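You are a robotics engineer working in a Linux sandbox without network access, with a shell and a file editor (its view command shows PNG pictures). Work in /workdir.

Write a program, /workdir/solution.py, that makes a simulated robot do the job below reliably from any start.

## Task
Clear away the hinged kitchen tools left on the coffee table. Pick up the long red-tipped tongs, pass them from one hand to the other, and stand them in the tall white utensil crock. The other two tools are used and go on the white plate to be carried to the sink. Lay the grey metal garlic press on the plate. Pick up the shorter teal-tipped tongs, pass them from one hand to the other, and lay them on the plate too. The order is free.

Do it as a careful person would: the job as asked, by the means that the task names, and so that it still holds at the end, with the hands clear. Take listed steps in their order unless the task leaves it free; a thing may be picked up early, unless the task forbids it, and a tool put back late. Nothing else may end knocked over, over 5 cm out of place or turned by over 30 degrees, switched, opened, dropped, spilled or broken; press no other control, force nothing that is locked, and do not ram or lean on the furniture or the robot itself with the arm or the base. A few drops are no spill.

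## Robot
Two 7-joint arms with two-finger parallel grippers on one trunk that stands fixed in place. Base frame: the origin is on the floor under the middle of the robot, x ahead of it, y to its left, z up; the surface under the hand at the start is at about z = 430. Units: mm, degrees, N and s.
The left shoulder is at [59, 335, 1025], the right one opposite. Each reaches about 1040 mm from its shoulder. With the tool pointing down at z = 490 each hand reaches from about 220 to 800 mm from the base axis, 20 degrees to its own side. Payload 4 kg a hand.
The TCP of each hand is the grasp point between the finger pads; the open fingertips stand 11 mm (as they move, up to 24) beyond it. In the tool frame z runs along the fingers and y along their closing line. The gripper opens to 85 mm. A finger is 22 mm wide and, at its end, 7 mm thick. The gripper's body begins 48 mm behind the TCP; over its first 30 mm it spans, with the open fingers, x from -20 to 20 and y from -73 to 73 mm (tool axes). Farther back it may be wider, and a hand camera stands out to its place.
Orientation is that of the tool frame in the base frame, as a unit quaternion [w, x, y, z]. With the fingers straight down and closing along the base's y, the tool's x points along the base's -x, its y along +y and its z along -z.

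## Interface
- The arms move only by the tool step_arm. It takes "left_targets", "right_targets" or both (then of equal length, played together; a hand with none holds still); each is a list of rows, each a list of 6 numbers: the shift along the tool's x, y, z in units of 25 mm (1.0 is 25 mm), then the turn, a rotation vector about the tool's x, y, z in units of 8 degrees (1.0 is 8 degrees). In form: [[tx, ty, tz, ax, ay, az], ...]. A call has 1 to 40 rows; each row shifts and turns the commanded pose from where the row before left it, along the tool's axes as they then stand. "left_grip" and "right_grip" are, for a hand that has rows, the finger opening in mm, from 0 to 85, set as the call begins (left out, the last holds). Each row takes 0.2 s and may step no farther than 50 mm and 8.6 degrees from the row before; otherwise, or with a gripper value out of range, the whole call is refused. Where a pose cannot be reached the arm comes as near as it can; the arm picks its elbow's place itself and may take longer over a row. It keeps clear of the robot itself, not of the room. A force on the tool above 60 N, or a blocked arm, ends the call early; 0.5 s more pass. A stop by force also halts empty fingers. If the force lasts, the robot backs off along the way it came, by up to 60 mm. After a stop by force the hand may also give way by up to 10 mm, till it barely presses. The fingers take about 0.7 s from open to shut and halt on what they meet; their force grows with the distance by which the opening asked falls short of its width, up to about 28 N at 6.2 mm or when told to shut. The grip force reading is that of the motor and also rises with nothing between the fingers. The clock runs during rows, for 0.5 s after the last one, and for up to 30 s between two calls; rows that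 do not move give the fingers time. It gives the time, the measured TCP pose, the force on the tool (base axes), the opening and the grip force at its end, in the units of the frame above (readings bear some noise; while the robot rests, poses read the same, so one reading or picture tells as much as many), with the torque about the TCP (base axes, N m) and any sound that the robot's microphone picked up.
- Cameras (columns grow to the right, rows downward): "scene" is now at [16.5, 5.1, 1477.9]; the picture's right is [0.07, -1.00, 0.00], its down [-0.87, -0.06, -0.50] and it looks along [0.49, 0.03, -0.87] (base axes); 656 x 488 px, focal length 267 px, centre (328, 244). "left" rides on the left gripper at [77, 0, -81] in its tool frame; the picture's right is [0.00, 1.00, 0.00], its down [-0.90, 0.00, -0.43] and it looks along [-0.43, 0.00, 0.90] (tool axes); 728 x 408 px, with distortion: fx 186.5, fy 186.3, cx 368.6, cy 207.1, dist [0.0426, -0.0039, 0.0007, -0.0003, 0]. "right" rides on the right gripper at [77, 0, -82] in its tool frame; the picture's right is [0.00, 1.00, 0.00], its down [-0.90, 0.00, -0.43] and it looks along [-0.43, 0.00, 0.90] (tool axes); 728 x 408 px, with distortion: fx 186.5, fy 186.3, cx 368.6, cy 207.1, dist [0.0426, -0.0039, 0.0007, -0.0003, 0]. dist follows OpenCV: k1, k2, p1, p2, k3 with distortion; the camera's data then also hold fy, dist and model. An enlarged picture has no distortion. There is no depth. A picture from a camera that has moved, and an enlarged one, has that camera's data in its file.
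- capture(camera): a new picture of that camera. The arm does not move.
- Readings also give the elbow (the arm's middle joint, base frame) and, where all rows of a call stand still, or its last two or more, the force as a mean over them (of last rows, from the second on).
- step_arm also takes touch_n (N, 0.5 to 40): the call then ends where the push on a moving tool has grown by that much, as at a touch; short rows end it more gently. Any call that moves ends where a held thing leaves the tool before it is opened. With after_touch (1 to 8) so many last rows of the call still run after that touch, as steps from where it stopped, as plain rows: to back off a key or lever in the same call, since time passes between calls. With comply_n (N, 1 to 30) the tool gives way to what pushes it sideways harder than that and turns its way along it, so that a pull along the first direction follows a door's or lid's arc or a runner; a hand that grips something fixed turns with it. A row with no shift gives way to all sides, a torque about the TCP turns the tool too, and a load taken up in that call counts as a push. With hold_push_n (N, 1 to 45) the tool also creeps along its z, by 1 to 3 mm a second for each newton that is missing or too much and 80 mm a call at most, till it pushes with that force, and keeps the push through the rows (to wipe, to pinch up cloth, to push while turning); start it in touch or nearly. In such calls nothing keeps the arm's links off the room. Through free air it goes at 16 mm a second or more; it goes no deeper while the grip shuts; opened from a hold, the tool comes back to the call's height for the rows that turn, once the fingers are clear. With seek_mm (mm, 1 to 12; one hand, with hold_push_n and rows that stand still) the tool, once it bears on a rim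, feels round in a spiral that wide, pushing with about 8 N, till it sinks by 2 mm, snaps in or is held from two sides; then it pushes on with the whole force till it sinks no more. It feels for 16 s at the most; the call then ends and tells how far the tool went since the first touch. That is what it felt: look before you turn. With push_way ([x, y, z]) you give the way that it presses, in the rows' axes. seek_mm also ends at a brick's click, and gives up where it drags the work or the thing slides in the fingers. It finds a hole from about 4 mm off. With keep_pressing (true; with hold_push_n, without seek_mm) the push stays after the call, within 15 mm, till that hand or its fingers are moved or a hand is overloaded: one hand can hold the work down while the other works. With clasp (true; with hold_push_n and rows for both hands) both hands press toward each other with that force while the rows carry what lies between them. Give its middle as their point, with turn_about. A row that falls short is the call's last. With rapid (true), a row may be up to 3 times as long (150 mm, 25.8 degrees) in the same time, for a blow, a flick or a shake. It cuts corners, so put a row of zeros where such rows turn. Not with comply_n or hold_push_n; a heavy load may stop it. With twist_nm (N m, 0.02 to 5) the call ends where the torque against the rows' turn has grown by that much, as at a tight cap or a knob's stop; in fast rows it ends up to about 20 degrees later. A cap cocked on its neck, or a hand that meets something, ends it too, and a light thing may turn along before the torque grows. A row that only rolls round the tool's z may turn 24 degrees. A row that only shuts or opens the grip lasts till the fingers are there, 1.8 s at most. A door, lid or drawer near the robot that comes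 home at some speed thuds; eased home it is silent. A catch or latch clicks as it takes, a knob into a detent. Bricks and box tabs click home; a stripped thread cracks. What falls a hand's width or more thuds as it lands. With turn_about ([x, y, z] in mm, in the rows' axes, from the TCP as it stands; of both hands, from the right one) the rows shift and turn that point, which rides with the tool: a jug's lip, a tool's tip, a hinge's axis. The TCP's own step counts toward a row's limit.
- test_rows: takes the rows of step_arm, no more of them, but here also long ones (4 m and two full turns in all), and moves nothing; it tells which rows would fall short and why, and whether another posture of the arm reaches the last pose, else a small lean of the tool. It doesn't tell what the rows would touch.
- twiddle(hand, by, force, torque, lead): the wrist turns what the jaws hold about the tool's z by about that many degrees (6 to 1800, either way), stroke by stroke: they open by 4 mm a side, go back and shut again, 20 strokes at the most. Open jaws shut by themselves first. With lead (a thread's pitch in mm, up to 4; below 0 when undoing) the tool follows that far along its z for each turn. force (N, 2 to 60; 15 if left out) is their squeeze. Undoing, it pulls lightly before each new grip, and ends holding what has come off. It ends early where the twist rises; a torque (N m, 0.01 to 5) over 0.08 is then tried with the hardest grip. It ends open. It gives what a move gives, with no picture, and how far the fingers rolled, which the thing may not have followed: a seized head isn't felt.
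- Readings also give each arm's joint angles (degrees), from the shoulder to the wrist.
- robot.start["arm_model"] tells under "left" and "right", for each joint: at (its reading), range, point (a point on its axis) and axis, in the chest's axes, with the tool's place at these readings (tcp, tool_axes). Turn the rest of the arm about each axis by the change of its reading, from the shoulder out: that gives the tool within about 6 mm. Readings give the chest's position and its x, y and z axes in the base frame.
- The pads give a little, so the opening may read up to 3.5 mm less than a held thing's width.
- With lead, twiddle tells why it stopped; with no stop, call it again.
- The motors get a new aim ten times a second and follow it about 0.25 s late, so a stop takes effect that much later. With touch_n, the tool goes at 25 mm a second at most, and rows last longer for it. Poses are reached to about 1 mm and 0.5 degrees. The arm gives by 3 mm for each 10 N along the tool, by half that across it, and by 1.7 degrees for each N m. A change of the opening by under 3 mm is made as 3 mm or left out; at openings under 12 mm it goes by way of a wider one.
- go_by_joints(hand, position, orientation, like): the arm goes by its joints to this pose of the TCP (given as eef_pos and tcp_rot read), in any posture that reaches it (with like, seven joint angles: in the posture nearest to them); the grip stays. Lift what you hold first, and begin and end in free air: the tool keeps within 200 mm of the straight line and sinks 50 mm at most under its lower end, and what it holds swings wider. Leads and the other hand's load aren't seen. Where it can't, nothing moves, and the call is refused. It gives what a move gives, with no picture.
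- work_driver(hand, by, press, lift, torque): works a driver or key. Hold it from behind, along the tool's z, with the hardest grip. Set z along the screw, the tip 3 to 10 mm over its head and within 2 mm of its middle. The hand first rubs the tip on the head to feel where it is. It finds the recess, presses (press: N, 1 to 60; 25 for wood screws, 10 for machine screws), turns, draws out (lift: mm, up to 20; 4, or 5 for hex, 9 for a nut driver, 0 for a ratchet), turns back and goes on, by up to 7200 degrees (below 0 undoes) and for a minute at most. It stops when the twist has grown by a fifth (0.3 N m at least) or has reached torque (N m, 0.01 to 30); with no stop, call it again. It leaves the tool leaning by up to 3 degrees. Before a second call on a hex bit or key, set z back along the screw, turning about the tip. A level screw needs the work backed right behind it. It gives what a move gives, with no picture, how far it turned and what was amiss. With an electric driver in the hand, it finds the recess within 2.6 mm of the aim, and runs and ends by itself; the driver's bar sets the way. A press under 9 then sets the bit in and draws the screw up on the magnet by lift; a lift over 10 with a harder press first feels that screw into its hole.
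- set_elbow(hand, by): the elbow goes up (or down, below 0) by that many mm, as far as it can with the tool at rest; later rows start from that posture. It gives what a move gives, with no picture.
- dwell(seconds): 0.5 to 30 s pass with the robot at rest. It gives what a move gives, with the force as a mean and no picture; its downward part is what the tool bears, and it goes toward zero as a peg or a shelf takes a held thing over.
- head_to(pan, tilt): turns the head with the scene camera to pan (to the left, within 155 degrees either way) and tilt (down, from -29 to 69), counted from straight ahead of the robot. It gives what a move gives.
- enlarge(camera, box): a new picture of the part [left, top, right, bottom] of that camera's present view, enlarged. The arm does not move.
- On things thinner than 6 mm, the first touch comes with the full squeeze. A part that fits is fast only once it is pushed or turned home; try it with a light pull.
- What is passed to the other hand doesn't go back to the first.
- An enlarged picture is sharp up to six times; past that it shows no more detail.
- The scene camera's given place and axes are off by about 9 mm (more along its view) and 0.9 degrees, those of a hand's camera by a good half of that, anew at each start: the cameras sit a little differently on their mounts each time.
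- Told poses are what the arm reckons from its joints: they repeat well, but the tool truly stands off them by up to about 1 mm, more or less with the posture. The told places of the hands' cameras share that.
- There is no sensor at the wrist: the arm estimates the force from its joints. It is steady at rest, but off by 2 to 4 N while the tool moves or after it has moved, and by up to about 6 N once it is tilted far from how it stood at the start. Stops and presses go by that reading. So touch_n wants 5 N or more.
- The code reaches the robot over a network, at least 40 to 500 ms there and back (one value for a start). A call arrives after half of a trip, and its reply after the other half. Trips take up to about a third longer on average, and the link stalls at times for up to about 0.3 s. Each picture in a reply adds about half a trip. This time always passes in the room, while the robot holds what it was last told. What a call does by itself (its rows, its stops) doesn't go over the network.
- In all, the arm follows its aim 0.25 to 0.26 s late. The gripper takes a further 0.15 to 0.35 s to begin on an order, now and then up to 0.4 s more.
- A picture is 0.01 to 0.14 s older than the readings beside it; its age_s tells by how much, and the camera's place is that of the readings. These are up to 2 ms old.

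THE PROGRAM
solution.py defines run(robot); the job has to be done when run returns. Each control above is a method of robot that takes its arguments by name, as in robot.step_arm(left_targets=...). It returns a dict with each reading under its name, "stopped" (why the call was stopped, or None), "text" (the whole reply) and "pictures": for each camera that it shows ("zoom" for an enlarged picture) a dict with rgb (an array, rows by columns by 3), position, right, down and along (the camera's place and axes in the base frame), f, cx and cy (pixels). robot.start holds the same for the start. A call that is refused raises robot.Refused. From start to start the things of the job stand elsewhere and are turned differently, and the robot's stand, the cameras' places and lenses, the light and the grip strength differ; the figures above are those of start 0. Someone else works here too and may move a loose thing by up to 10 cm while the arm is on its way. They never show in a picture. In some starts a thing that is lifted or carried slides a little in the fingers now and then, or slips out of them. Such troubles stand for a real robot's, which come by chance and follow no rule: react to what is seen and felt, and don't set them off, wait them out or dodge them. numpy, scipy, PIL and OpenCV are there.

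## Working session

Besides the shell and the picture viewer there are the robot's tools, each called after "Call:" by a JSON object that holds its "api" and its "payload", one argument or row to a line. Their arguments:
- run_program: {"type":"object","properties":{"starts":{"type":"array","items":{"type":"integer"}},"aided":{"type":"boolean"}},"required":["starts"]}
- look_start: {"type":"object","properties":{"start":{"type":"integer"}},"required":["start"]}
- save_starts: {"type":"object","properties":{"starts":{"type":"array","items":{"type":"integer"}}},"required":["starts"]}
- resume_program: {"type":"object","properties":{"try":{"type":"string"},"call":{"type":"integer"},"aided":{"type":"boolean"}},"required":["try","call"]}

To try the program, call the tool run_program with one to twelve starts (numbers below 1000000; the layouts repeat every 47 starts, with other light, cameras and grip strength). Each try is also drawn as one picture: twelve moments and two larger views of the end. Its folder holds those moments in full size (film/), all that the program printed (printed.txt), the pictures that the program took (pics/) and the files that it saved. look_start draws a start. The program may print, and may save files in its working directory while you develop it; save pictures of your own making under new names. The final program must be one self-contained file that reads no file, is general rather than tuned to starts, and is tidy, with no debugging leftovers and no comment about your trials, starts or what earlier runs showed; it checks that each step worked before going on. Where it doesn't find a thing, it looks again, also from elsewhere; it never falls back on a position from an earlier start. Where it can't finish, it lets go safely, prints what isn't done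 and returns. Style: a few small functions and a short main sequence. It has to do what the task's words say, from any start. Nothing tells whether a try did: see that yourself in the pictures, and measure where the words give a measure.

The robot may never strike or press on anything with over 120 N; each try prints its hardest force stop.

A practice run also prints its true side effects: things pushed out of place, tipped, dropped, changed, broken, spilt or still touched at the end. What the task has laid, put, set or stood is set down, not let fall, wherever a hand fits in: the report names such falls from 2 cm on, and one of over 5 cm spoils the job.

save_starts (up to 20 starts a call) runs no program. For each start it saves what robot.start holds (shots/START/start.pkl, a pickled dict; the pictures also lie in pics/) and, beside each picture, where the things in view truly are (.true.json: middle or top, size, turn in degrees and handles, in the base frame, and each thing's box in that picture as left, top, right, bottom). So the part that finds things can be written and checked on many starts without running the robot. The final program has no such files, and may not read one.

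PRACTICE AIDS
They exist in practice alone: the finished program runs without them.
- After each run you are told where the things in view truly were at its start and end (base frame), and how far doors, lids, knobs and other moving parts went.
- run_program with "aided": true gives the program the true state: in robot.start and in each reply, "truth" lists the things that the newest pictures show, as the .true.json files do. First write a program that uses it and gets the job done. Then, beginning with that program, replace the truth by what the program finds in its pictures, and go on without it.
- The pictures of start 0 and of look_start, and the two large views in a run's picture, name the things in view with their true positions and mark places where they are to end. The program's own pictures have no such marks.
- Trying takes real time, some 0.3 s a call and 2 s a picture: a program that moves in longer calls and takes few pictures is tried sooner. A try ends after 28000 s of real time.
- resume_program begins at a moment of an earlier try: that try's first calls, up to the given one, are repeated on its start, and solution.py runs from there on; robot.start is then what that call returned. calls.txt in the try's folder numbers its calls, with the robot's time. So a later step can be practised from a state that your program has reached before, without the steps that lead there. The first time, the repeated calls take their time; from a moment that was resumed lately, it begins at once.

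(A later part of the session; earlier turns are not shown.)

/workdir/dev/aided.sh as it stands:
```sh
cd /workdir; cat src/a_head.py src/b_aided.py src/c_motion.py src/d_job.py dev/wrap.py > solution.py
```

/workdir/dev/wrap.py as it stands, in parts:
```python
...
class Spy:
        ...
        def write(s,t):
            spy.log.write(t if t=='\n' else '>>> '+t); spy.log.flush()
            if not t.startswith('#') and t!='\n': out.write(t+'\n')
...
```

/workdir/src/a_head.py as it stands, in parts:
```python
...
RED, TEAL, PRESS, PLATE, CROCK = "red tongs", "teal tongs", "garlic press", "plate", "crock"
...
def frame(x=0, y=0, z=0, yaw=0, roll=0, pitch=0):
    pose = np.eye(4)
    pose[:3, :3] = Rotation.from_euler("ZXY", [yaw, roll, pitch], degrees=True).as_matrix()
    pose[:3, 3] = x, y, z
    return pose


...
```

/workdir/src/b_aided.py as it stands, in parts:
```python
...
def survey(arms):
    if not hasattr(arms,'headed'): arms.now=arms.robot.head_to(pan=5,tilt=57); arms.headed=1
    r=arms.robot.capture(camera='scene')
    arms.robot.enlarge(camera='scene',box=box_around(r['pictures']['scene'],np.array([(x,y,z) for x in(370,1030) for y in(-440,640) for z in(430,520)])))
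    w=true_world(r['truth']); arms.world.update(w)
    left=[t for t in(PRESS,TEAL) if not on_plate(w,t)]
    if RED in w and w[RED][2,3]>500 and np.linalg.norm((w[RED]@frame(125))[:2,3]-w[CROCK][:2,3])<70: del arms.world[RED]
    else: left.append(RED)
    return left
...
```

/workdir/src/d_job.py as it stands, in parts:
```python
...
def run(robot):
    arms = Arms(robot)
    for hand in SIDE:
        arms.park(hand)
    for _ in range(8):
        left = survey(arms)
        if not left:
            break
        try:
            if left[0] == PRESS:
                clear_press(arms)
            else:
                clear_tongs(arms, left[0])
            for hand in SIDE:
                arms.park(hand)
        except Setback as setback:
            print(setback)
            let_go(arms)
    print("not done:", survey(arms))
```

```bash
cd /workdir; cat $(ls -d runs/* | tail -1)/log.txt | cut -c1-260
```

```text
  1 test_ro feasible<travel<park                         l ok r0
  2 step_ar follow<travel<park                           t6 l n27 [450,460,719,-0,0,-0] F[-1,-2,1] g85.1/0 q[-14,45,7,114,-13,21,31] r11
  3 test_ro feasible<travel<park                         r ok r1
  4 step_ar follow<travel<park                           t12 r n27 [450,-460,719,-0,0,0] F[-1,2,1] g85.1/0 q[-14,45,6,114,-13,22,30] r11
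  5 head_to survey<_run_code                             t14 r n0 [450,-460,719,-0,0,0] F[-1,2,1] g85.1/0 q[-14,45,6,114,-12,22,30] r2
  6 capture survey<_run_code                             {'camera': 'scene'} r1
  7 enlarge survey<_run_code                             {'camera': 'scene', 'box': [149, 163, 476, 334]} r1
  8 test_ro feasible<travel<pick<clear_press             r ok r1
  9 step_ar follow<travel<pick<clear_press               t19 r n21 [522,61,585,4,-0,-0] F[-0,-1,2] g85.1/0 q[49,75,18,67,-26,42,-20] r7
 10 capture look_close<pick<clear_press                  {'camera': 'right'} r1
 11 test_ro feasible<travel<pick<clear_press             r ok r1
 12 step_ar follow<travel<pick<clear_press               t22 r n5 [524,61,502,4,0,0] F[0,1,1] g40.1/0 q[47,85,16,59,-27,39,-20] r4
 13 step_ar follow<pick<clear_press                      t25 r n10 [524,60,457,4,-0,-0] F[1,1,-0] g40.1/0 q[47,91,18,54,-29,38,-20] r4
 14 step_ar grip<pick<clear_press                        t26 r n1 [525,60,457,4,-0,-0] F[-1,1,-0] g15.6/39 q[47,91,18,54,-29,38,-20] r3
 15 step_ar follow<pick<clear_press                      t28 r n4 [524,60,503,4,0,0] F[-1,-0,-3] g15.6/39 q[48,85,17,59,-28,39,-19] IN[gar r 75,-1,1 a-179 o-0] r4
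 16 test_ro feasible<travel<lay<clear_press              r ok r0
 17 step_ar follow<travel<lay<clear_press                t31 r n12 [692,-158,521,12,0,0] F[-1,-0,-3] g15.6/39 q[20,88,15,44,-20,50,6] IN[gar r 75,-0,0 a180 o-0] r8
 18 capture moved<lay<clear_press                        {'camera': 'right'} r1
 19 capture moved<lay<clear_press                        {'camera': 'scene'} r1
 20 step_ar follow<lay<clear_press                       t32 r n1 [694,-157,496,13,0,-0] F[-1,0,-2] g15.6/38 q[20,92,15,41,-20,49,6] IN[gar r 75,-0,1 a-180 o-0] r2
 21 step_ar follow<lay<clear_press                       t35 r n20 [692,-159,474,13,-0,-0] F[0,0,-1] g15.6/38 q[19,94,15,38,-20,49,6] STOP stopped in row 10 (right hand): the force on the tool changed by as much as was asked; the | stopped in row 10 (right han
 22 step_ar grip<lay<clear_press                         t36 r n1 [692,-158,474,12,-0,-0] F[1,0,-0] g27.9/0 q[20,94,15,38,-20,49,5] MOVED[garlic press [685, -160, 460]->[686, -161, 453] y102 t5] r3
 23 step_ar follow<lay<clear_press                       t38 r n4 [692,-159,544,12,-0,-0] F[-1,-0,-1] g27.9/0 q[20,85,14,47,-19,49,6] r3
 24 test_ro feasible<travel<park                         r ok r1
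 25 step_ar follow<travel<park                           t42 r n17 [451,-461,721,0,0,-0] F[-0,1,-0] g27.9/0 q[-13,45,9,114,-17,22,35] r7
 26 capture survey<_run_code                             {'camera': 'scene'} r1
 27 enlarge survey<_run_code                             {'camera': 'scene', 'box': [149, 163, 476, 334]} r1
 28 test_ro feasible<travel<pick<clear_tongs             l ok r0
 29 step_ar follow<travel<pick<clear_tongs               t46 l n15 [475,219,587,-93,-0,-0] F[-0,-2,2] g85.1/0 q[12,65,-4,106,19,10,60] r6
 30 capture look_close<pick<clear_tongs                  {'camera': 'left'} r1
 31 test_ro feasible<travel<pick<clear_tongs             l ok r0
 32 step_ar follow<travel<pick<clear_tongs               t49 l n5 [476,219,502,-93,0,0] F[-2,-2,-0] g72.4/0 q[14,76,-1,100,20,4,59] r3
 33 step_ar follow<pick<clear_tongs                      t51 l n10 [476,220,457,-93,0,0] F[-1,-2,0] g72.4/0 q[14,82,-1,96,20,2,59] r5
 34 step_ar grip<pick<clear_tongs                        t54 l n1 [475,219,457,-93,-0,-0] F[-1,-2,0] g13.1/36 q[14,82,-1,95,20,2,59] | heard: click, thud r6
 35 step_ar follow<pick<clear_tongs                      t55 l n3 [476,219,503,-93,-0,-0] F[-2,-1,-1] g13.1/36 q[13,76,-2,100,20,4,59] IN[pas l -126,0,18 a0 o14] r3
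 36 test_ro feasible<travel<pass_over<clear_tongs        l left hand would fall short: row 23, 24, 25 (row 23: joint 7 at its end (1 is at the shoulder); short by 7.0 mm and 7.0 degrees; another posture of the arm reaches the last pose) r1
 37 test_ro feasible<travel<pass_over<clear_tongs        l ok r0
 38 step_ar follow<travel<pass_over<clear_tongs          t62 l n27 [589,95,526,90,-0,-0] F[-0,-1,-1] g13.1/36 q[40,83,33,70,-54,42,-80] IN[pas l -126,-1,18 a1 o14] r16
 39 test_ro feasible<travel<pass_over<clear_tongs        r ok r1
 40 step_ar follow<travel<pass_over<clear_tongs          t66 r n17 [590,-67,594,90,0,-35] F[-0,3,1] g60.0/0 q[-13,85,-42,79,17,24,81] IN[pas l -126,0,18 a0 o14] r10
 41 capture look_at_load<pass_over<clear_tongs           {'camera': 'right'} r1
 42 step_ar follow<pass_over<clear_tongs                 t68 r n2 [588,-40,559,90,-0,-35] F[0,2,0] g60.0/0 q[-9,89,-41,76,17,21,80] IN[pas l -126,0,18 a0 o14] r4
 43 step_ar follow<pass_over<clear_tongs                 t70 r n10 [590,-15,521,90,-0,-35] F[1,3,2] g60.0/0 q[-6,94,-41,70,17,20,80] IN[pas l -126,0,18 a0 o14] r8
 44 step_ar grip<pass_over<clear_tongs                   t72 r n1 [590,-15,521,90,-0,-35] F[1,2,2] g12.3/38 q[-6,94,-41,70,17,20,80] IN[pas l -126,0,18 a0 o14] IN[pas r -21,-0,2 a35 o14] r5
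 45 step_ar grip<pass_over<clear_tongs                   t74 l n1 [589,94,526,90,-0,-0] F[-2,-1,1] g69.9/0 q[40,83,33,70,-54,42,-80] IN[pas r -22,-1,2 a35 o14] r4
 46 step_ar follow<pass_over<clear_tongs                 t75 l n4 [589,94,607,90,-0,-0] F[-0,-0,1] g69.9/0 q[42,74,37,76,-52,47,-80] IN[pas r -21,-0,1 a35 o14] r4
 47 test_ro feasible<travel<park<pass_over<clear_tongs   l ok r0
 48 step_ar follow<travel<park<pass_over                 t79 l n16 [449,460,721,-0,0,0] F[1,-2,0] g69.9/0 q[-12,45,9,114,-18,22,35] IN[pas r -22,-0,1 a35 o14] r8
 49 test_ro feasible<travel<lay<clear_tongs              r ok r1
 50 step_ar follow<travel<lay<clear_tongs                t83 r n13 [616,-234,517,13,-0,-35] F[-0,1,0] g12.3/39 q[-15,90,-31,103,-16,-44,51] IN[pas r -21,-0,1 a35 o14] IN[gar r 105,-54,142 a-140 o-0] r9
 51 capture moved<lay<clear_tongs                        {'camera': 'right'} r1
 52 capture moved<lay<clear_tongs                        {'camera': 'scene'} r1
 53 step_ar follow<lay<clear_tongs                       t84 r n1 [616,-232,488,12,0,-35] F[1,-1,1] g12.3/39 q[-15,93,-30,99,-14,-45,50] IN[pas r -21,-1,2 a35 o14] IN[gar r 120,-54,119 a-140 o-0] r2
 54 step_ar follow<lay<clear_tongs                       t87 r n19 [617,-232,473,12,-0,-35] F[2,-1,2] g12.3/39 q[-14,95,-30,97,-13,-44,49] STOP stopped in row 9 (right hand): the force on the tool changed by as much as was asked; the  | stopped in row 9 (right
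 55 step_ar grip<lay<clear_tongs                         t88 r n1 [616,-232,473,12,-0,-35] F[1,-1,1] g38.4/0 q[-14,95,-30,97,-13,-44,49] MOVED[pastry tongs [695, -214, 459]->[692, -203, 459] y-78 t2] r4
 56 step_ar follow<lay<clear_tongs                       t90 r n4 [616,-233,543,12,-0,-35] F[2,-1,-1] g38.4/0 q[-15,86,-31,106,-18,-44,50] r3
 57 test_ro feasible<travel<park                         r ok r0
 58 step_ar follow<travel<park                           t93 r n14 [452,-460,720,0,0,-0] F[-0,-0,-0] g38.0/0 q[-4,46,22,114,-38,26,54] r6
 59 step_ar follow<swing<park                            t94 r n1 [452,-460,720,0,-0,-0] F[-0,0,-0] g38.0/0 q[-4,46,22,114,-38,26,54] r2
 60 go_by_j swing<park                                   t98 r n0 [451,-461,720,-0,0,0] F[-2,1,0] g38.4/0 q[-26,46,-11,113,21,23,-1] r6
 61 capture survey<_run_code                             {'camera': 'scene'} r1
 62 enlarge survey<_run_code                             {'camera': 'scene', 'box': [149, 163, 476, 334]} r1
 63 test_ro feasible<travel<pick<clear_tongs             l ok r1
 64 step_ar follow<travel<pick<clear_tongs               t102 l n13 [621,228,586,-61,-0,0] F[-1,-1,-0] g85.1/0 q[10,72,-0,75,1,34,50] r6
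 65 capture look_close<pick<clear_tongs                  {'camera': 'left'} r1
 66 test_ro feasible<travel<pick<clear_tongs             l ok r0
 67 step_ar follow<travel<pick<clear_tongs               t105 l n5 [621,228,502,-61,0,-0] F[1,-2,0] g73.2/0 q[10,82,-0,70,1,28,50] r3
 68 step_ar follow<pick<clear_tongs                      t108 l n10 [622,228,457,-61,-0,-0] F[0,-2,2] g73.2/0 q[10,88,1,64,-2,29,52] r4
 69 step_ar grip<pick<clear_tongs                        t110 l n1 [621,228,457,-61,-0,-0] F[-0,-0,-0] g19.2/37 q[10,88,1,64,-2,29,52] | heard: click, thud r5
 70 step_ar follow<pick<clear_tongs                      t111 l n3 [621,228,502,-61,-0,-0] F[-1,-0,-1] g19.2/36 q[10,82,0,69,-1,30,52] IN[kit l -130,0,18 a0 o14] r3
 71 test_ro feasible<travel<pass_over<clear_tongs        l ok r1
 72 step_ar follow<travel<pass_over<clear_tongs          t117 l n23 [590,98,528,90,-0,-0] F[0,-2,-2] g19.2/36 q[40,82,32,70,-52,41,-81] IN[kit l -129,-0,18 a0 o14] r14
 73 test_ro feasible<travel<pass_over<clear_tongs        r ok r0
 74 step_ar follow<travel<pass_over<clear_tongs          t122 r n17 [589,-63,588,-90,0,35] F[0,3,1] g60.0/0 q[-2,78,-21,80,-34,25,-60] IN[kit l -130,0,18 a0 o14] r11
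 75 capture look_at_load<pass_over<clear_tongs           {'camera': 'right'} r1
 76 step_ar follow<pass_over<clear_tongs                 t123 r n2 [590,-37,552,-90,0,35] F[-0,3,0] g60.4/0 q[0,84,-22,75,-35,24,-60] IN[kit l -130,0,18 a0 o14] r3
 77 step_ar follow<pass_over<clear_tongs                 t125 r n9 [590,-12,514,-90,0,35] F[1,4,0] g60.0/0 q[4,88,-21,70,-36,23,-61] IN[kit l -130,0,18 a0 o14] r6
 78 step_ar grip<pass_over<clear_tongs                   t127 r n1 [590,-13,514,-90,0,35] F[1,3,1] g12.3/38 q[4,89,-21,70,-36,23,-61] IN[kit l -130,-0,18 a0 o14] IN[kit r 19,1,-7 a145 o14] r4
 79 step_ar grip<pass_over<clear_tongs                   t129 l n1 [590,98,528,90,-0,-0] F[-1,-2,-0] g70.5/0 q[40,82,32,70,-52,41,-81] IN[kit r 19,1,-7 a145 o14] r4
 80 step_ar follow<pass_over<clear_tongs                 t130 l n4 [590,97,608,90,-0,-0] F[-1,-3,-0] g70.5/0 q[41,73,34,76,-49,45,-81] IN[kit r 19,0,-7 a145 o14] r3
 81 test_ro feasible<travel<park<pass_over<clear_tongs   l ok r0
 82 step_ar follow<travel<park<pass_over                 t134 l n16 [450,460,721,0,-0,0] F[-2,-2,-0] g70.5/0 q[-14,45,7,114,-13,23,30] IN[kit r 19,0,-7 a145 o14] r8
 83 test_ro feasible<travel<stand<clear_tongs            r ok r0
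 84 step_ar follow<travel<stand<clear_tongs              t140 r n24 [783,48,878,28,-0,-69] F[2,1,-1] g12.3/38 q[49,63,37,90,15,-40,-43] IN[kit r 19,-0,-6 a145 o14] r12
 85 capture moved<stand<clear_tongs                      {'camera': 'right'} r1
 86 capture moved<stand<clear_tongs                      {'camera': 'scene'} r1
 87 step_ar follow<stand<clear_tongs                     t143 r n9 [813,67,695,27,0,-69] F[2,2,-2] g12.3/39 q[46,87,36,71,0,-41,-39] IN[kit r 18,-0,-7 a144 o14] r7
 88 step_ar follow<stand<clear_tongs                     t146 r n20 [820,69,670,28,-0,-69] F[2,2,0] g12.3/39 q[45,91,36,67,-2,-41,-39] STOP stopped in row 14 (right hand): the force on the tool changed by as much as was asked; the | stopped in row 14 (right ha
 89 step_ar grip<stand<clear_tongs                       t148 r n1 [819,69,669,28,0,-69] F[1,1,0] g55.3/0 q[45,90,36,67,-1,-41,-39] MOVED[kitchen tongs [848, 84, 567]->[838, 63, 561] y118 t112] r3
 90 step_ar follow<stand<clear_tongs                     t149 r n5 [762,38,724,28,0,-69] F[3,2,1] g55.3/0 q[49,81,36,88,1,-52,-39] r3
 91 test_ro feasible<travel<park                         r ok r0
 92 step_ar follow<travel<park                           t155 r n22 [449,-459,719,0,0,-0] F[0,-0,-0] g55.3/0 q[-43,52,-36,113,55,34,-31] r8
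 93 capture survey<_run_code                             {'camera': 'scene'} r1
 94 enlarge survey<_run_code                             {'camera': 'scene', 'box': [149, 163, 476, 334]} r1
 95 capture survey<_run_code                             {'camera': 'scene'} r1
 96 enlarge survey<_run_code                             {'camera': 'scene', 'box': [149, 163, 476, 334]} r1
>>> not done:>>>  >>> []
```

View /workdir/runs/009_start2/film.png

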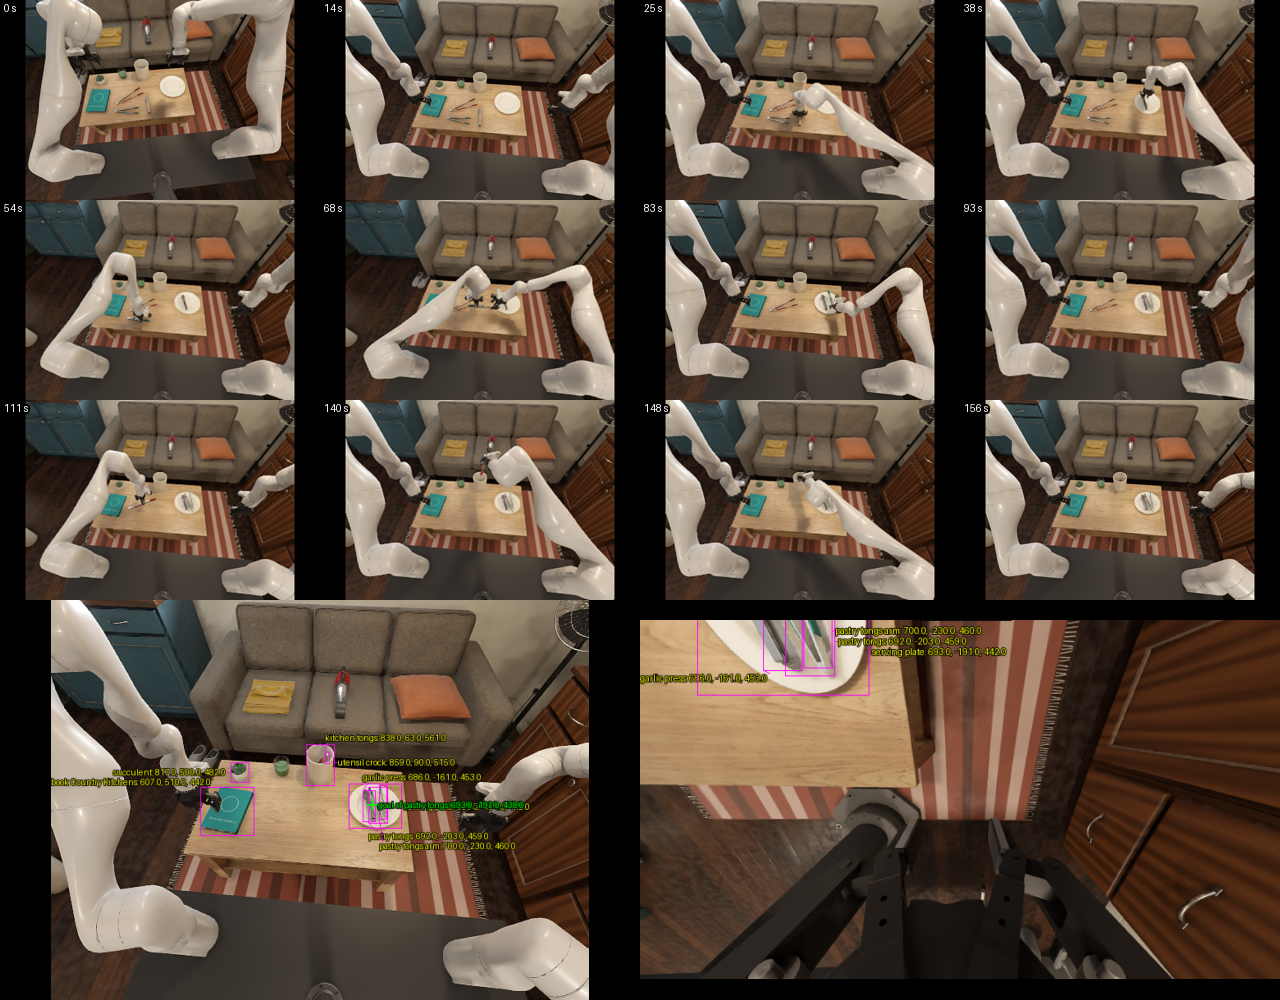

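```bash
cd /workdir; python3 - <<'E'
import re
s=open('src/d_job.py').read()
s=s.replace('print("not done:", survey(arms))','print(f"not done: {left}")')
open('src/d_job.py','w').write(s)
s=open('src/b_aided.py').read()
s=s.replace("""    if RED in w and w[RED][2,3]>500 and np.linalg.norm((w[RED]@frame(125))[:2,3]-w[CROCK][:2,3])<70: del arms.world[RED]
""","""    if RED not in w or w[RED][2,3]>500: arms.world.pop(RED,None)
""")
open('src/b_aided.py','w').write(s)
E
cat > dev/sum.sh <<'E'
# events of the last N runs
for d in $(ls -d /workdir/runs/* | tail -$1); do echo "== $(basename $d)"; python3 - $d <<'P'
import sys,re
last={}
for l in open(sys.argv[1]+'/log.txt'):
    l=l.rstrip(); ev=[]
    if l.startswith('>>> #'): continue
    if l.startswith(('>>>','REFUSED','Traceback','  File')) or 'Error' in l: print('  ',l[:200]); continue
    if 'go_by_j' in l: ev.append('SWING')
    m=re.search(r'STOP (.*?) \|',l)
    if m and not('as was asked' in l and re.search(r'follow<(lay|stand|lower)',l)): ev.append(m.group(1)[:90])
    if 'out of reach' in l: ev.append(l[l.index('out of reach')+42:][:110])
    if 'heard' in l and not 'grip<' in l: ev.append(re.search(r'heard: [a-z, ]*',l).group(0))
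    if not re.search(r'grip<(lay|stand)',l): ev+=re.findall(r'MOVED\[.*?t\d+\]',l)
    for n,h,p,a,o in re.findall(r'IN\[(\w+) (\w) (\S+) a(\S+) o(\S+)\]',l):
        v=[int(x) for x in p.split(',')]+[int(a)]
        if n=='gar' and 'tongs' in l: continue
        k=n+h
        if k in last and (max(abs(x-y) for x,y in zip(v[:3],last[k]))>3 or abs((v[3]-last[k][3]+180)%360-180)>2): ev.append(f'SLIDE {k} {last[k]}->{v}')
        last[k]=v
    if ev: print('  ',' '.join(l.split()[:4])[:50],*ev)
P
done
E
sh dev/aided.sh
```

```text
(no output)
```

Call:
{"api": "run_program", "payload": {
  "starts": [0,7,14,15,21,32,35,6],
  "aided": true
}}

```text
start 0: the program ran to its end; ended at 217 s after 150 calls; force stops 0; side effects: none; picture: runs/010_start0/film.png
truly, at the start (base frame, mm): kitchen tongs middle [689.0, 161.0, 439.0], turned 111.0 degrees; utensil crock middle [870.0, -4.0, 515.0], turned -73.0 degrees; garlic press middle [676.0, -44.0, 442.0], turned -107.0 degrees; serving plate middle [549.0, -264.0, 442.0], turned -87.0 degrees; pastry tongs middle [507.0, 40.0, 439.0], turned -94.0 degrees; kitchen tongs arm middle [674.0, 194.0, 439.0], turned to -0.0 degrees (shut 0.0, open 14.0)
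truly, at the end (base frame, mm): kitchen tongs middle [848.0, -29.0, 561.0], turned 117.0 degrees; utensil crock middle [870.0, -4.0, 515.0], turned -73.0 degrees; garlic press middle [555.0, -295.0, 453.0], turned -83.0 degrees; serving plate middle [549.0, -264.0, 442.0], turned -87.0 degrees; pastry tongs middle [541.0, -224.0, 460.0], turned -84.0 degrees; garlic press lever middle [536.0, -297.0, 466.0], turned to -0.0 degrees (shut 0.0, open 150.0); book Country Kitchens middle [629.0, 460.0, 442.0], turned 84.0 degrees; pastry tongs arm middle [546.0, -252.0, 458.0], turned to -0.0 degrees (shut 0.0, open 14.0)
truly, parts that move: kitchen tongs arm turns from 0 (shut) to 14 (open) degrees: -0 at the start, -0 to 13.5 on the way, -0 at the end; garlic press lever turns from 0 (shut) to 150 (open) degrees: -0 at the start, -0 to 0.2 on the way, -0 at the end; pastry tongs arm turns from 0 (shut) to 14 (open) degrees: -0 at the start, -0 to 13.5 on the way, -0 at the end
the grip on the garlic press failed
the teal tongs slipped out of the left hand
the red tongs slipped out of the left hand
not done: []

start 7: the program ran to its end; ended at 174 s after 111 calls; force stops 0; side effects: none; picture: runs/010_start7/film.png
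truly, at the start (base frame, mm): kitchen tongs middle [705.0, 168.0, 439.0], turned 0.0 degrees; utensil crock middle [878.0, 30.0, 515.0], turned 34.0 degrees; garlic press middle [556.0, -202.0, 442.0], turned 52.0 degrees; serving plate middle [791.0, -234.0, 442.0], turned -98.0 degrees; pastry tongs middle [630.0, 224.0, 439.0], turned -5.0 degrees; garlic press lever middle [570.0, -213.0, 457.0], turned to -0.0 degrees (shut 0.0, open 150.0)
truly, at the end (base frame, mm): kitchen tongs middle [860.0, 6.0, 557.0], turned 116.0 degrees; utensil crock middle [878.0, 30.0, 515.0], turned 34.0 degrees; garlic press middle [776.0, -263.0, 453.0], turned 68.0 degrees; serving plate middle [791.0, -234.0, 442.0], turned -98.0 degrees; pastry tongs middle [798.0, -206.0, 459.0], turned -116.0 degrees; book Country Kitchens middle [640.0, 453.0, 442.0], turned 84.0 degrees
truly, parts that move: garlic press lever turns from 0 (shut) to 150 (open) degrees: -0 at the start, -0 to -0 on the way, -0 at the end; pastry tongs arm turns from 0 (shut) to 14 (open) degrees: -0 at the start, -0 to 13.5 on the way, -0 at the end; kitchen tongs arm turns from 0 (shut) to 14 (open) degrees: -0 at the start, -0 to 13.5 on the way, -0 at the end
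the teal tongs slipped out of the left hand
not done: []

start 14: the program ran to its end; ended at 175 s after 114 calls; force stops 0; side effects: none; picture: runs/010_start14/film.png
truly, at the start (base frame, mm): kitchen tongs middle [760.0, 175.0, 439.0], turned 0.0 degrees; utensil crock middle [889.0, 88.0, 515.0], turned -159.0 degrees; garlic press middle [768.0, -45.0, 442.0], turned 86.0 degrees; serving plate middle [651.0, -269.0, 442.0], turned -138.0 degrees; pastry tongs middle [547.0, 267.0, 439.0], turned 54.0 degrees; pastry tongs arm middle [562.0, 291.0, 439.0], turned to -0.0 degrees (shut 0.0, open 14.0); book Country Kitchens middle [695.0, 460.0, 442.0], turned 84.0 degrees
truly, at the end (base frame, mm): kitchen tongs middle [866.0, 62.0, 561.0], turned 114.0 degrees; utensil crock middle [889.0, 88.0, 515.0], turned -159.0 degrees; garlic press middle [646.0, -239.0, 453.0], turned 95.0 degrees; serving plate middle [651.0, -269.0, 442.0], turned -138.0 degrees; pastry tongs middle [650.0, -288.0, 459.0], turned -84.0 degrees; pastry tongs arm middle [655.0, -316.0, 460.0], turned to -0.0 degrees (shut 0.0, open 14.0); book Country Kitchens middle [695.0, 460.0, 442.0], turned 84.0 degrees; garlic press lever middle [666.0, -238.0, 466.0], turned to -0.0 degrees (shut 0.0, open 150.0)
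truly, parts that move: pastry tongs arm turns from 0 (shut) to 14 (open) degrees: -0 at the start, -0 to 13.5 on the way, -0 at the end; garlic press lever turns from 0 (shut) to 150 (open) degrees: -0 at the start, -0 to -0 on the way, -0 at the end; kitchen tongs arm turns from 0 (shut) to 14 (open) degrees: -0 at the start, -0 to 13.5 on the way, -0 at the end
the left arm fell short
not done: []

start 15: the program ran to its end; ended at 153 s after 95 calls; force stops 0; side effects: none; picture: runs/010_start15/film.png
truly, at the start (base frame, mm): kitchen tongs middle [705.0, 235.0, 439.0], turned 0.0 degrees; utensil crock middle [950.0, -137.0, 515.0], turned 87.0 degrees; garlic press middle [865.0, 75.0, 442.0], turned 47.0 degrees; serving plate middle [593.0, -138.0, 442.0], turned -1.0 degrees; pastry tongs middle [549.0, 241.0, 439.0], turned -59.0 degrees; pastry tongs arm middle [566.0, 218.0, 439.0], turned to -0.0 degrees (shut 0.0, open 14.0); kitchen tongs arm middle [740.0, 237.0, 439.0], turned to -0.0 degrees (shut 0.0, open 14.0)
truly, at the end (base frame, mm): kitchen tongs middle [928.0, -157.0, 557.0], turned 104.0 degrees; utensil crock middle [950.0, -137.0, 515.0], turned 87.0 degrees; garlic press middle [582.0, -110.0, 453.0], turned 110.0 degrees; serving plate middle [593.0, -138.0, 442.0], turned -1.0 degrees; pastry tongs middle [596.0, -157.0, 459.0], turned -70.0 degrees; book Country Kitchens middle [640.0, 520.0, 442.0], turned 84.0 degrees; pastry tongs arm middle [608.0, -183.0, 460.0], turned to -0.0 degrees (shut 0.0, open 14.0)
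truly, parts that move: pastry tongs arm turns from 0 (shut) to 14 (open) degrees: -0 at the start, -0 to 13.5 on the way, -0 at the end; kitchen tongs arm turns from 0 (shut) to 14 (open) degrees: -0 at the start, -0 to 13.5 on the way, -0 at the end; garlic press lever turns from 0 (shut) to 150 (open) degrees: -0 at the start, -0 to -0 on the way, -0 at the end
not done: []

start 21: the program ran to its end; ended at 223 s after 145 calls; force stops 0; side effects: pastry tongs tipped; picture: runs/010_start21/film.png
truly, at the start (base frame, mm): kitchen tongs middle [774.0, 154.0, 439.0], turned -87.0 degrees; utensil crock middle [798.0, 4.0, 515.0], turned 46.0 degrees; garlic press middle [606.0, -25.0, 442.0], turned -67.0 degrees; serving plate middle [820.0, -257.0, 442.0], turned -94.0 degrees; pastry tongs middle [725.0, 253.0, 439.0], turned 86.0 degrees
truly, at the end (base frame, mm): kitchen tongs middle [774.0, 154.0, 439.0], turned -87.0 degrees; utensil crock middle [798.0, 4.0, 515.0], turned 46.0 degrees; garlic press middle [824.0, -287.0, 453.0], turned -84.0 degrees; serving plate middle [820.0, -257.0, 442.0], turned -94.0 degrees; pastry tongs middle [684.0, 240.0, 462.0], turned 156.0 degrees; book Country Kitchens middle [640.0, 475.0, 442.0], turned 84.0 degrees; pastry tongs arm middle [679.0, 243.0, 434.0], turned to -0.0 degrees (shut 0.0, open 14.0)
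truly, parts that move: pastry tongs arm turns from 0 (shut) to 14 (open) degrees: -0 at the start, -0 to -0 on the way, -0 at the end; garlic press lever turns from 0 (shut) to 150 (open) degrees: -0 at the start, -0 to -0 on the way, -0 at the end; kitchen tongs arm turns from 0 (shut) to 14 (open) degrees: -0 at the start, -0 to -0 on the way, -0 at the end
the grip on the teal tongs failed
the grip on the teal tongs failed
the grip on the teal tongs failed
the grip on the teal tongs failed
the grip on the teal tongs failed
the grip on the teal tongs failed
the grip on the teal tongs failed
not done: ['teal tongs', 'red tongs']

start 32: the program ran to its end; ended at 265 s after 168 calls; force stops 0; side effects: none; picture: runs/010_start32/film.png
truly, at the start (base frame, mm): kitchen tongs middle [794.0, 117.0, 439.0], turned -5.0 degrees; utensil crock middle [913.0, -213.0, 515.0], turned -174.0 degrees; garlic press middle [650.0, -111.0, 442.0], turned -91.0 degrees; serving plate middle [700.0, -295.0, 442.0], turned 0.0 degrees; pastry tongs middle [604.0, 57.0, 439.0], turned -15.0 degrees; pastry tongs arm middle [632.0, 52.0, 439.0], turned to -0.0 degrees (shut 0.0, open 14.0)
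truly, at the end (base frame, mm): kitchen tongs middle [775.0, 122.0, 439.0], turned -24.0 degrees; utensil crock middle [913.0, -213.0, 515.0], turned -174.0 degrees; garlic press middle [702.0, -326.0, 453.0], turned -87.0 degrees; serving plate middle [700.0, -295.0, 442.0], turned 0.0 degrees; pastry tongs middle [695.0, -256.0, 460.0], turned -90.0 degrees; book Country Kitchens middle [640.0, 395.0, 442.0], turned 84.0 degrees; garlic press lever middle [683.0, -326.0, 466.0], turned to -0.0 degrees (shut 0.0, open 150.0); pastry tongs arm middle [698.0, -284.0, 458.0], turned to -0.0 degrees (shut 0.0, open 14.0)
truly, parts that move: pastry tongs arm turns from 0 (shut) to 14 (open) degrees: -0 at the start, -0 to 13.5 on the way, -0 at the end; garlic press lever turns from 0 (shut) to 150 (open) degrees: -0 at the start, -0 to 0.2 on the way, -0 at the end; kitchen tongs arm turns from 0 (shut) to 14 (open) degrees: -0 at the start, -0 to 1.9 on the way, -0 at the end
the teal tongs slipped out of the left hand
the red tongs slipped out of the left hand
the red tongs slipped out of the left hand
the red tongs slipped out of the left hand
the red tongs slipped out of the left hand
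the red tongs slipped out of the left hand
not done: ['red tongs']

start 35: the program ran to its end; ended at 232 s after 130 calls; force stops 0; side effects: none; picture: runs/010_start35/film.png
truly, at the start (base frame, mm): kitchen tongs middle [741.0, 173.0, 439.0], turned -79.0 degrees; utensil crock middle [787.0, -45.0, 515.0], turned 137.0 degrees; garlic press middle [536.0, -3.0, 442.0], turned -101.0 degrees; serving plate middle [520.0, -212.0, 442.0], turned -87.0 degrees; pastry tongs middle [421.0, 291.0, 439.0], turned 156.0 degrees
truly, at the end (base frame, mm): kitchen tongs middle [772.0, -73.0, 557.0], turned 119.0 degrees; utensil crock middle [787.0, -45.0, 515.0], turned 137.0 degrees; garlic press middle [514.0, -178.0, 453.0], turned -75.0 degrees; serving plate middle [520.0, -212.0, 442.0], turned -87.0 degrees; pastry tongs middle [518.0, -224.0, 459.0], turned -75.0 degrees; book Country Kitchens middle [484.0, 510.0, 442.0], turned 84.0 degrees; pastry tongs arm middle [527.0, -251.0, 460.0], turned to -0.0 degrees (shut 0.0, open 14.0); succulent middle [694.0, 500.0, 482.0], turned 0.0 degrees; garlic press lever middle [495.0, -183.0, 466.0], turned to -0.0 degrees (shut 0.0, open 150.0); jar candle middle [744.0, 290.0, 475.0], turned 0.0 degrees
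truly, parts that move: pastry tongs arm turns from 0 (shut) to 14 (open) degrees: -0 at the start, -0 to 13.5 on the way, -0 at the end; garlic press lever turns from 0 (shut) to 150 (open) degrees: -0 at the start, -0 to 0.1 on the way, -0 at the end; kitchen tongs arm turns from 0 (shut) to 14 (open) degrees: -0 at the start, -0 to 13.5 on the way, -0 at the end
the grip on the garlic press failed
not done: []

start 6: the program ran to its end; ended at 158 s after 97 calls; force stops 0; side effects: none; picture: runs/010_start6/film.png
truly, at the start (base frame, mm): kitchen tongs middle [718.0, 175.0, 439.0], turned 0.0 degrees; utensil crock middle [847.0, 84.0, 515.0], turned -49.0 degrees; garlic press middle [486.0, 103.0, 442.0], turned 136.0 degrees; serving plate middle [869.0, -282.0, 442.0], turned 177.0 degrees; pastry tongs middle [616.0, 233.0, 439.0], turned 178.0 degrees
truly, at the end (base frame, mm): kitchen tongs middle [830.0, 59.0, 557.0], turned 118.0 degrees; utensil crock middle [847.0, 84.0, 515.0], turned -49.0 degrees; garlic press middle [865.0, -251.0, 453.0], turned 93.0 degrees; serving plate middle [869.0, -282.0, 442.0], turned 177.0 degrees; pastry tongs middle [865.0, -293.0, 459.0], turned -86.0 degrees; book Country Kitchens middle [653.0, 460.0, 442.0], turned 84.0 degrees
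truly, parts that move: pastry tongs arm turns from 0 (shut) to 14 (open) degrees: -0 at the start, -0 to 13.5 on the way, -0 at the end; garlic press lever turns from 0 (shut) to 150 (open) degrees: -0 at the start, -0 to -0 on the way, -0 at the end; kitchen tongs arm turns from 0 (shut) to 14 (open) degrees: -0 at the start, -0 to 13.5 on the way, -0 at the end
not done: []
```

```bash
cd /workdir; sh dev/sum.sh 8
```

```text
== 010_start0
   13 step_ar follow<travel<pick<clear_press t21 MOVED[garlic press [676, -44, 442]->[619, -82, 442] y-117 t0]
   >>> the grip on the garlic press failed
   35 step_ar follow<travel<lay<clear_press t51 SLIDE garr [-76, 0, 0, 0]->[-76, 0, 4, -1]
   39 step_ar follow<lay<clear_press t55 SLIDE garr [-77, 0, 4, -1]->[-77, 0, 9, -5]
   55 step_ar follow<travel<pass_over<clear_tongs t76 stopped in row 5 (left hand): the held thing left the tool; the commanded pose is now the 
   >>> the teal tongs slipped out of the left hand
   108 step_ar follow<travel<pass_over<clear_tongs t1 stopped in row 16 (left hand): the held thing left the tool; the commanded pose is now the
   >>> the red tongs slipped out of the left hand
   126 step_ar follow<pick<clear_tongs t175 SLIDE kitl [-130, 0, 19, 0]->[-126, 0, 47, -12]
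   135 step_ar grip<pass_over<clear_tongs t191 SLIDE kitr [34, 0, 19, 157]->[30, 0, 9, 134]
   143 step_ar follow<stand<clear_tongs t205 SLIDE kitr [32, 0, 11, 135]->[33, 2, 13, 143]
   144 step_ar follow<stand<clear_tongs t209 SLIDE kitr [33, 2, 13, 143]->[33, 1, 15, 146]
   >>> not done: []
== 010_start14
   17 step_ar follow<travel<lay<clear_press t30 SLIDE garr [75, 1, 47, -149]->[73, 0, 52, -149]
   21 step_ar follow<lay<clear_press t34 SLIDE garr [72, 1, 51, -149]->[71, 0, 55, -146]
   67 step_ar follow<pick<clear_tongs t102  can: row 3 (row 3: joint 4 at its end (1 is at the shoulder); short by 11.0 mm and 3.0 degrees) IN[kit l -125
   >>> the left arm fell short
   90 step_ar follow<pick<clear_tongs t136 SLIDE kitl [-126, 5, 53, -12]->[-130, 0, 17, 0]
   104 step_ar follow<travel<stand<clear_tongs t160 SLIDE kitr [18, 0, -8, 145]->[18, -1, -4, 148]
   >>> not done: []
== 010_start15
   21 step_ar follow<lay<clear_press t36 SLIDE garl [105, 0, 65, -149]->[101, 1, 72, -145]
   59 go_by_j swing<park t93 SWING
   81 step_ar follow<travel<park<pass_over t126 SLIDE garr [-90, 71, 13, -131]->[88, -71, 3, -50]
   93 go_by_j swing<park t152 SWING
   >>> not done: []
== 010_start21
   18 step_ar follow<travel<lay<clear_press t32 SLIDE garr [-68, 0, -15, 15]->[-70, -1, -11, 14]
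   22 step_ar follow<lay<clear_press t37 SLIDE garr [-69, 0, -11, 14]->[-71, 0, -7, 11]
   33 step_ar follow<travel<pick<clear_tongs t54 MOVED[pastry tongs [725, 253, 439]->[672, 213, 439] y72 t1]
   >>> the grip on the teal tongs failed
   36 step_ar grip<let_go t59 MOVED[pastry tongs [684, 246, 462]->[682, 235, 463] y98 t79]
   37 step_ar follow<let_go t61 MOVED[pastry tongs [682, 235, 463]->[684, 240, 462] y156 t90]
   >>> the grip on the teal tongs failed
   >>> the grip on the teal tongs failed
   >>> the grip on the teal tongs failed
   >>> the grip on the teal tongs failed
   >>> the grip on the teal tongs failed
   >>> the grip on the teal tongs failed
   >>> not done: ['teal tongs', 'red tongs']
== 010_start32
   22 step_ar follow<lay<clear_press t37 SLIDE garr [-76, 0, 1, -1]->[-77, 0, 6, -5]
   38 step_ar follow<travel<pass_over<clear_tongs t60 stopped in row 5 (left hand): the held thing left the tool; the commanded pose is now the 
   >>> the teal tongs slipped out of the left hand
   88 step_ar follow<pick<bring_nearer<clear_tongs t1  can: row 2 (row 2: joint 4 at its end (1 is at the shoulder); short by 10.0 mm and 4.0 degrees) IN[kit l -162
   >>> the red tongs slipped out of the left hand
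   89 step_ar grip<let_go t140 MOVED[kitchen tongs [788, 117, 456]->[793, 116, 439] y-12 t1]
   106 step_ar follow<pick<bring_nearer<clear_tongs t  can: row 2 (row 2: joint 4 at its end (1 is at the shoulder); short by 12.0 mm and 5.0 degrees) IN[kit l -162
   >>> the red tongs slipped out of the left hand
   107 step_ar grip<let_go t169 MOVED[kitchen tongs [786, 117, 455]->[789, 117, 439] y-18 t1]
   124 step_ar follow<pick<bring_nearer<clear_tongs t  can: row 2 (row 2: joint 4 at its end (1 is at the shoulder); short by 11.0 mm and 5.0 degrees) IN[kit l -162
   >>> the red tongs slipped out of the left hand
   125 step_ar grip<let_go t196 MOVED[kitchen tongs [782, 118, 456]->[785, 117, 439] y-19 t1]
   142 step_ar follow<pick<bring_nearer<clear_tongs t  can: row 2 (row 2: joint 4 at its end (1 is at the shoulder); short by 11.0 mm and 4.0 degrees) IN[kit l -162
   >>> the red tongs slipped out of the left hand
   143 step_ar grip<let_go t226 MOVED[kitchen tongs [779, 117, 457]->[780, 119, 439] y-20 t1]
   160 step_ar follow<pick<bring_nearer<clear_tongs t  can: row 2 (row 2: joint 4 at its end (1 is at the shoulder); short by 7.0 mm and 3.0 degrees) IN[kit l -162,
   >>> the red tongs slipped out of the left hand
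   161 step_ar grip<let_go t253 MOVED[kitchen tongs [773, 121, 460]->[775, 122, 439] y-24 t1]
   >>> not done: ['red tongs']
== 010_start35
   13 step_ar follow<travel<pick<clear_press t23 MOVED[garlic press [536, -3, 442]->[569, 65, 442] y-83 t0]
   >>> the grip on the garlic press failed
   39 step_ar follow<lay<clear_press t63 SLIDE garl [-76, 0, 1, -1]->[-76, 0, 5, -4]
   68 go_by_j swing<park<pass_over<clear_tongs t125 SWING
   80 go_by_j swing<park t144 SWING
   104 step_ar follow<pick<clear_tongs t181 SLIDE kitl [-62, 1, 19, 0]->[-130, 1, 19, 0]
   128 go_by_j swing<park t231 SWING
   >>> not done: []
== 010_start6
   22 step_ar follow<lay<clear_press t36 SLIDE garr [73, 1, 46, -149]->[71, 0, 52, -145]
   61 go_by_j swing<park t96 SWING
   95 go_by_j swing<park t157 SWING
   >>> not done: []
== 010_start7
   23 step_ar follow<lay<clear_press t36 SLIDE garr [-77, -1, 24, -15]->[-77, -1, 30, -20]
   >>> the teal tongs slipped out of the left hand
   38 step_ar grip<let_go t58 MOVED[pastry tongs [646, 222, 479]->[650, 219, 439] y-15 t1]
   55 step_ar follow<pick<clear_tongs t83 SLIDE pasl [-127, 4, 23, 0]->[-127, -1, 20, 0]
   96 step_ar grip<pass_over<clear_tongs t146 SLIDE kitr [21, 3, 1, 145]->[18, 0, -1, 138]
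   105 step_ar follow<stand<clear_tongs t165 SLIDE kitr [17, 0, -2, 138]->[18, 0, 0, 141]
   >>> not done: []
```

```bash
cd /workdir/runs; f(){ echo "== $1"; sed -n "$2" 010_start$1/log.txt | grep -v test_ro | sed 's/step_ar //; s/<clear_[a-z]*//; s/  */ /g; s/q\[[^]]*\]//; s/STOP.*| stopped/ST/' | cut -c1-210; }; f 0 '9,15p;52,57p;126,140p'; f 7 '34,39p;52,56p;90,98p'; f 14 '64,68p;87,91p'; f 32 '85,89p'; f 21 '31,36p'
```

```text
== 0
 10 follow<travel<pick t18 l n21 [665,-40,591,-17,-0,-15] F[0,-0,1] g85.2/0  r9
 11 capture look_close<pick {'camera': 'left'} r1
 13 follow<travel<pick t21 l n5 [665,-40,504,-17,0,-15] F[1,-1,-0] g39.9/0  MOVED[garlic press [676, -44, 442]->[619, -82, 442] y-117 t0] r5
 14 follow<pick t24 l n10 [663,-40,459,-17,0,-15] F[-0,-2,-0] g39.9/0  r6
 15 grip<pick t25 l n1 [664,-41,459,-17,0,-15] F[-0,-2,-0] g0.0/23  r4
 51 follow<pick t70 l n9 [536,26,457,-4,0,0] F[1,-1,0] g72.3/0  r4
 52 grip<pick t72 l n1 [536,26,457,-4,0,0] F[1,-1,1] g13.2/26  | heard: click, thud r5
 53 follow<pick t74 l n4 [535,27,502,-4,-0,-0] F[0,-0,-1] g13.2/25  IN[pas l -127,1,18 a0 o14] r5
 55 follow<travel<pass_over t76 l n15 [551,45,509,24,-0,-0] F[1,-0,-0] g0.0/22  ST in row 5 (left hand): the held thing left the tool; the commanded pose is now the measured one r4
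>>> the teal tongs slipped out of the left hand
123 follow<travel<pick t168 l n5 [649,144,502,-69,-0,-0] F[1,-2,0] g73.2/0  r4
124 follow<pick t170 l n9 [650,144,458,-69,0,-0] F[-0,-1,-0] g73.2/0  r5
125 grip<pick t173 l n1 [650,144,458,-69,0,-0] F[0,-1,1] g19.2/26  | heard: click, thud r6
126 follow<pick t175 l n3 [649,144,502,-69,-0,0] F[1,-2,-1] g19.2/25  IN[kit l -126,-0,47 a-12 o14] r4
128 follow<travel<pass_over t181 l n24 [590,98,527,90,-0,-0] F[0,-1,-2] g19.2/25  IN[kit l -126,-1,48 a-12 o14] r14
130 follow<travel<pass_over t185 r n17 [591,-64,588,-90,-0,35] F[0,-2,-0] g60.3/0  IN[kit l -127,-1,48 a-12 o14] r10
131 capture look_at_load<pass_over {'camera': 'right'} r1
132 follow<pass_over t186 r n2 [590,-37,551,-90,0,35] F[4,-1,0] g60.3/0  IN[kit l -126,-0,48 a-12 o14] r3
133 follow<pass_over t188 r n10 [590,-11,514,-90,1,35] F[3,-2,-0] g60.3/0  IN[kit l -126,-0,48 a-12 o14] r7
134 grip<pass_over t190 r n1 [590,-11,514,-90,1,35] F[2,-2,-0] g12.0/28  IN[kit l -126,-0,48 a-12 o14] IN[kit r 34,0,19 a157 o14] r5
135 grip<pass_over t191 l n1 [590,98,527,90,-0,0] F[-0,-2,-1] g70.8/0  IN[kit r 30,0,9 a134 o14] r4
136 follow<pass_over t193 l n4 [590,97,606,90,-0,0] F[0,-1,-1] g70.8/0  IN[kit r 31,0,9 a134 o14] r5
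== 7
 34 follow<travel<pick t51 l n5 [639,254,506,85,-12,-0] F[-2,-2,-0] g64.3/0  r3
 35 follow<pick t54 l n9 [639,253,461,85,-12,-0] F[-1,-1,-0] g64.3/0  r4
 36 grip<pick t56 l n1 [639,253,461,85,-12,0] F[-0,-2,-1] g4.0/22  | heard: click r4
 37 follow<pick t57 l n3 [645,253,502,85,0,-1] F[1,-1,-1] g4.0/21  IN[pas l -127,4,23 a-0 o-0] r3
>>> the teal tongs slipped out of the left hand
 38 grip<let_go t58 l n1 [645,252,502,85,0,-0] F[1,-1,1] g28.8/0  MOVED[pastry tongs [646, 222, 479]->[650, 219, 439] y-15 t1] r3
 52 follow<travel<pick t76 l n5 [668,245,503,75,-6,0] F[-0,-4,0] g72.3/0  r5
 53 follow<pick t78 l n9 [667,245,459,75,-6,0] F[-2,-2,0] g72.3/0  r5
 54 grip<pick t82 l n1 [667,245,459,75,-6,-0] F[-2,-1,0] g13.1/21  | heard: click, thud r8
 55 follow<pick t83 l n3 [668,244,502,75,0,0] F[-1,-1,-1] g13.1/21  IN[pas l -127,-1,20 a-0 o14] r4
 89 follow<travel<pass_over t134 l n8 [591,98,528,90,0,0] F[-0,-1,-0] g6.7/25  IN[kit l -129,5,24 a-0 o-0] r8
 91 follow<travel<pass_over t139 r n17 [590,-64,587,-90,-0,35] F[-0,-3,-1] g60.5/0  IN[kit l -129,5,24 a-0 o-0] r9
 92 capture look_at_load<pass_over {'camera': 'right'} r1
 93 follow<pass_over t140 r n2 [591,-37,552,-90,-0,35] F[-1,-2,-1] g60.5/0  IN[kit l -129,5,24 a-0 o-0] r3
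 94 follow<pass_over t142 r n9 [590,-12,515,-90,-0,35] F[-1,-0,-0] g60.5/0  IN[kit l -129,5,24 a-0 o-0] r7
 95 grip<pass_over t144 r n1 [594,-13,516,-91,0,35] F[3,-1,-1] g14.7/25  | heard: click IN[kit l -129,4,23 a0 o10] IN[kit r 21,3,1 a145 o10] r4
 96 grip<pass_over t146 l n1 [591,97,528,90,0,0] F[0,-1,0] g70.7/0  | heard: thud IN[kit r 18,0,-1 a138 o14] r4
 97 follow<pass_over t148 l n4 [591,97,607,90,0,-0] F[0,-1,-3] g70.4/0  IN[kit r 19,1,-1 a138 o14] r3
== 14
 64 follow<travel<pick t95 l n5 [769,183,509,90,-12,12] F[-0,-0,-2] g73.1/0  r4
 65 follow<pick t98 l n10 [768,182,464,90,-12,12] F[0,2,-0] g73.1/0  r5
 66 grip<pick t99 l n1 [768,183,464,90,-12,12] F[0,1,-0] g7.1/30  r4
 67 follow<pick t102 l n3 [772,182,494,90,-3,12] F[0,1,-2] g6.9/29  | left hand out of reach, approached as far as the arm can: row 3 (row 3: joint 4 at its end (1 is at the shoulder); short by 11.0 mm and 3.0 
>>> the left arm fell short
 87 follow<travel<pick t130 l n5 [615,8,502,53,0,0] F[1,-0,-0] g74.1/0  r3
 88 follow<pick t132 l n10 [614,7,456,53,0,0] F[2,0,0] g74.1/0  r5
 89 grip<pick t134 l n1 [614,7,456,53,0,0] F[1,0,-0] g19.1/29  | heard: click, thud r4
 90 follow<pick t136 l n4 [614,8,502,53,0,0] F[0,-0,-2] g19.1/30  IN[kit l -130,0,17 a0 o14] r3
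== 32
 85 follow<travel<pick<bring_nearer t133 l n5 [780,153,504,85,-16,0] F[0,-0,-2] g30.4/0  r4
 86 follow<pick<bring_nearer t135 l n9 [781,152,460,85,-16,0] F[1,0,-2] g30.4/0  r5
 87 grip<pick<bring_nearer t137 l n1 [782,152,460,85,-16,-0] F[1,1,1] g4.0/29  r3
 88 follow<pick<bring_nearer t138 l n3 [783,153,477,85,-10,0] F[3,2,-1] g4.0/30  | left hand out of reach, approached as far as the arm can: row 2 (row 2: joint 4 at its end (1 is at the shoulder); short by 10.
== 21
 31 capture look_close<pick {'camera': 'left'} r1
 33 follow<travel<pick t54 l n5 [697,267,502,176,-0,0] F[2,0,2] g72.5/0  MOVED[pastry tongs [725, 253, 439]->[672, 213, 439] y72 t1] r4
 34 follow<pick t56 l n9 [698,266,461,176,0,0] F[-1,-1,7] g73.3/2  r5
 35 grip<pick t58 l n1 [696,267,457,176,0,0] F[0,-1,1] g0.0/25  r5
>>> the grip on the teal tongs failed
```

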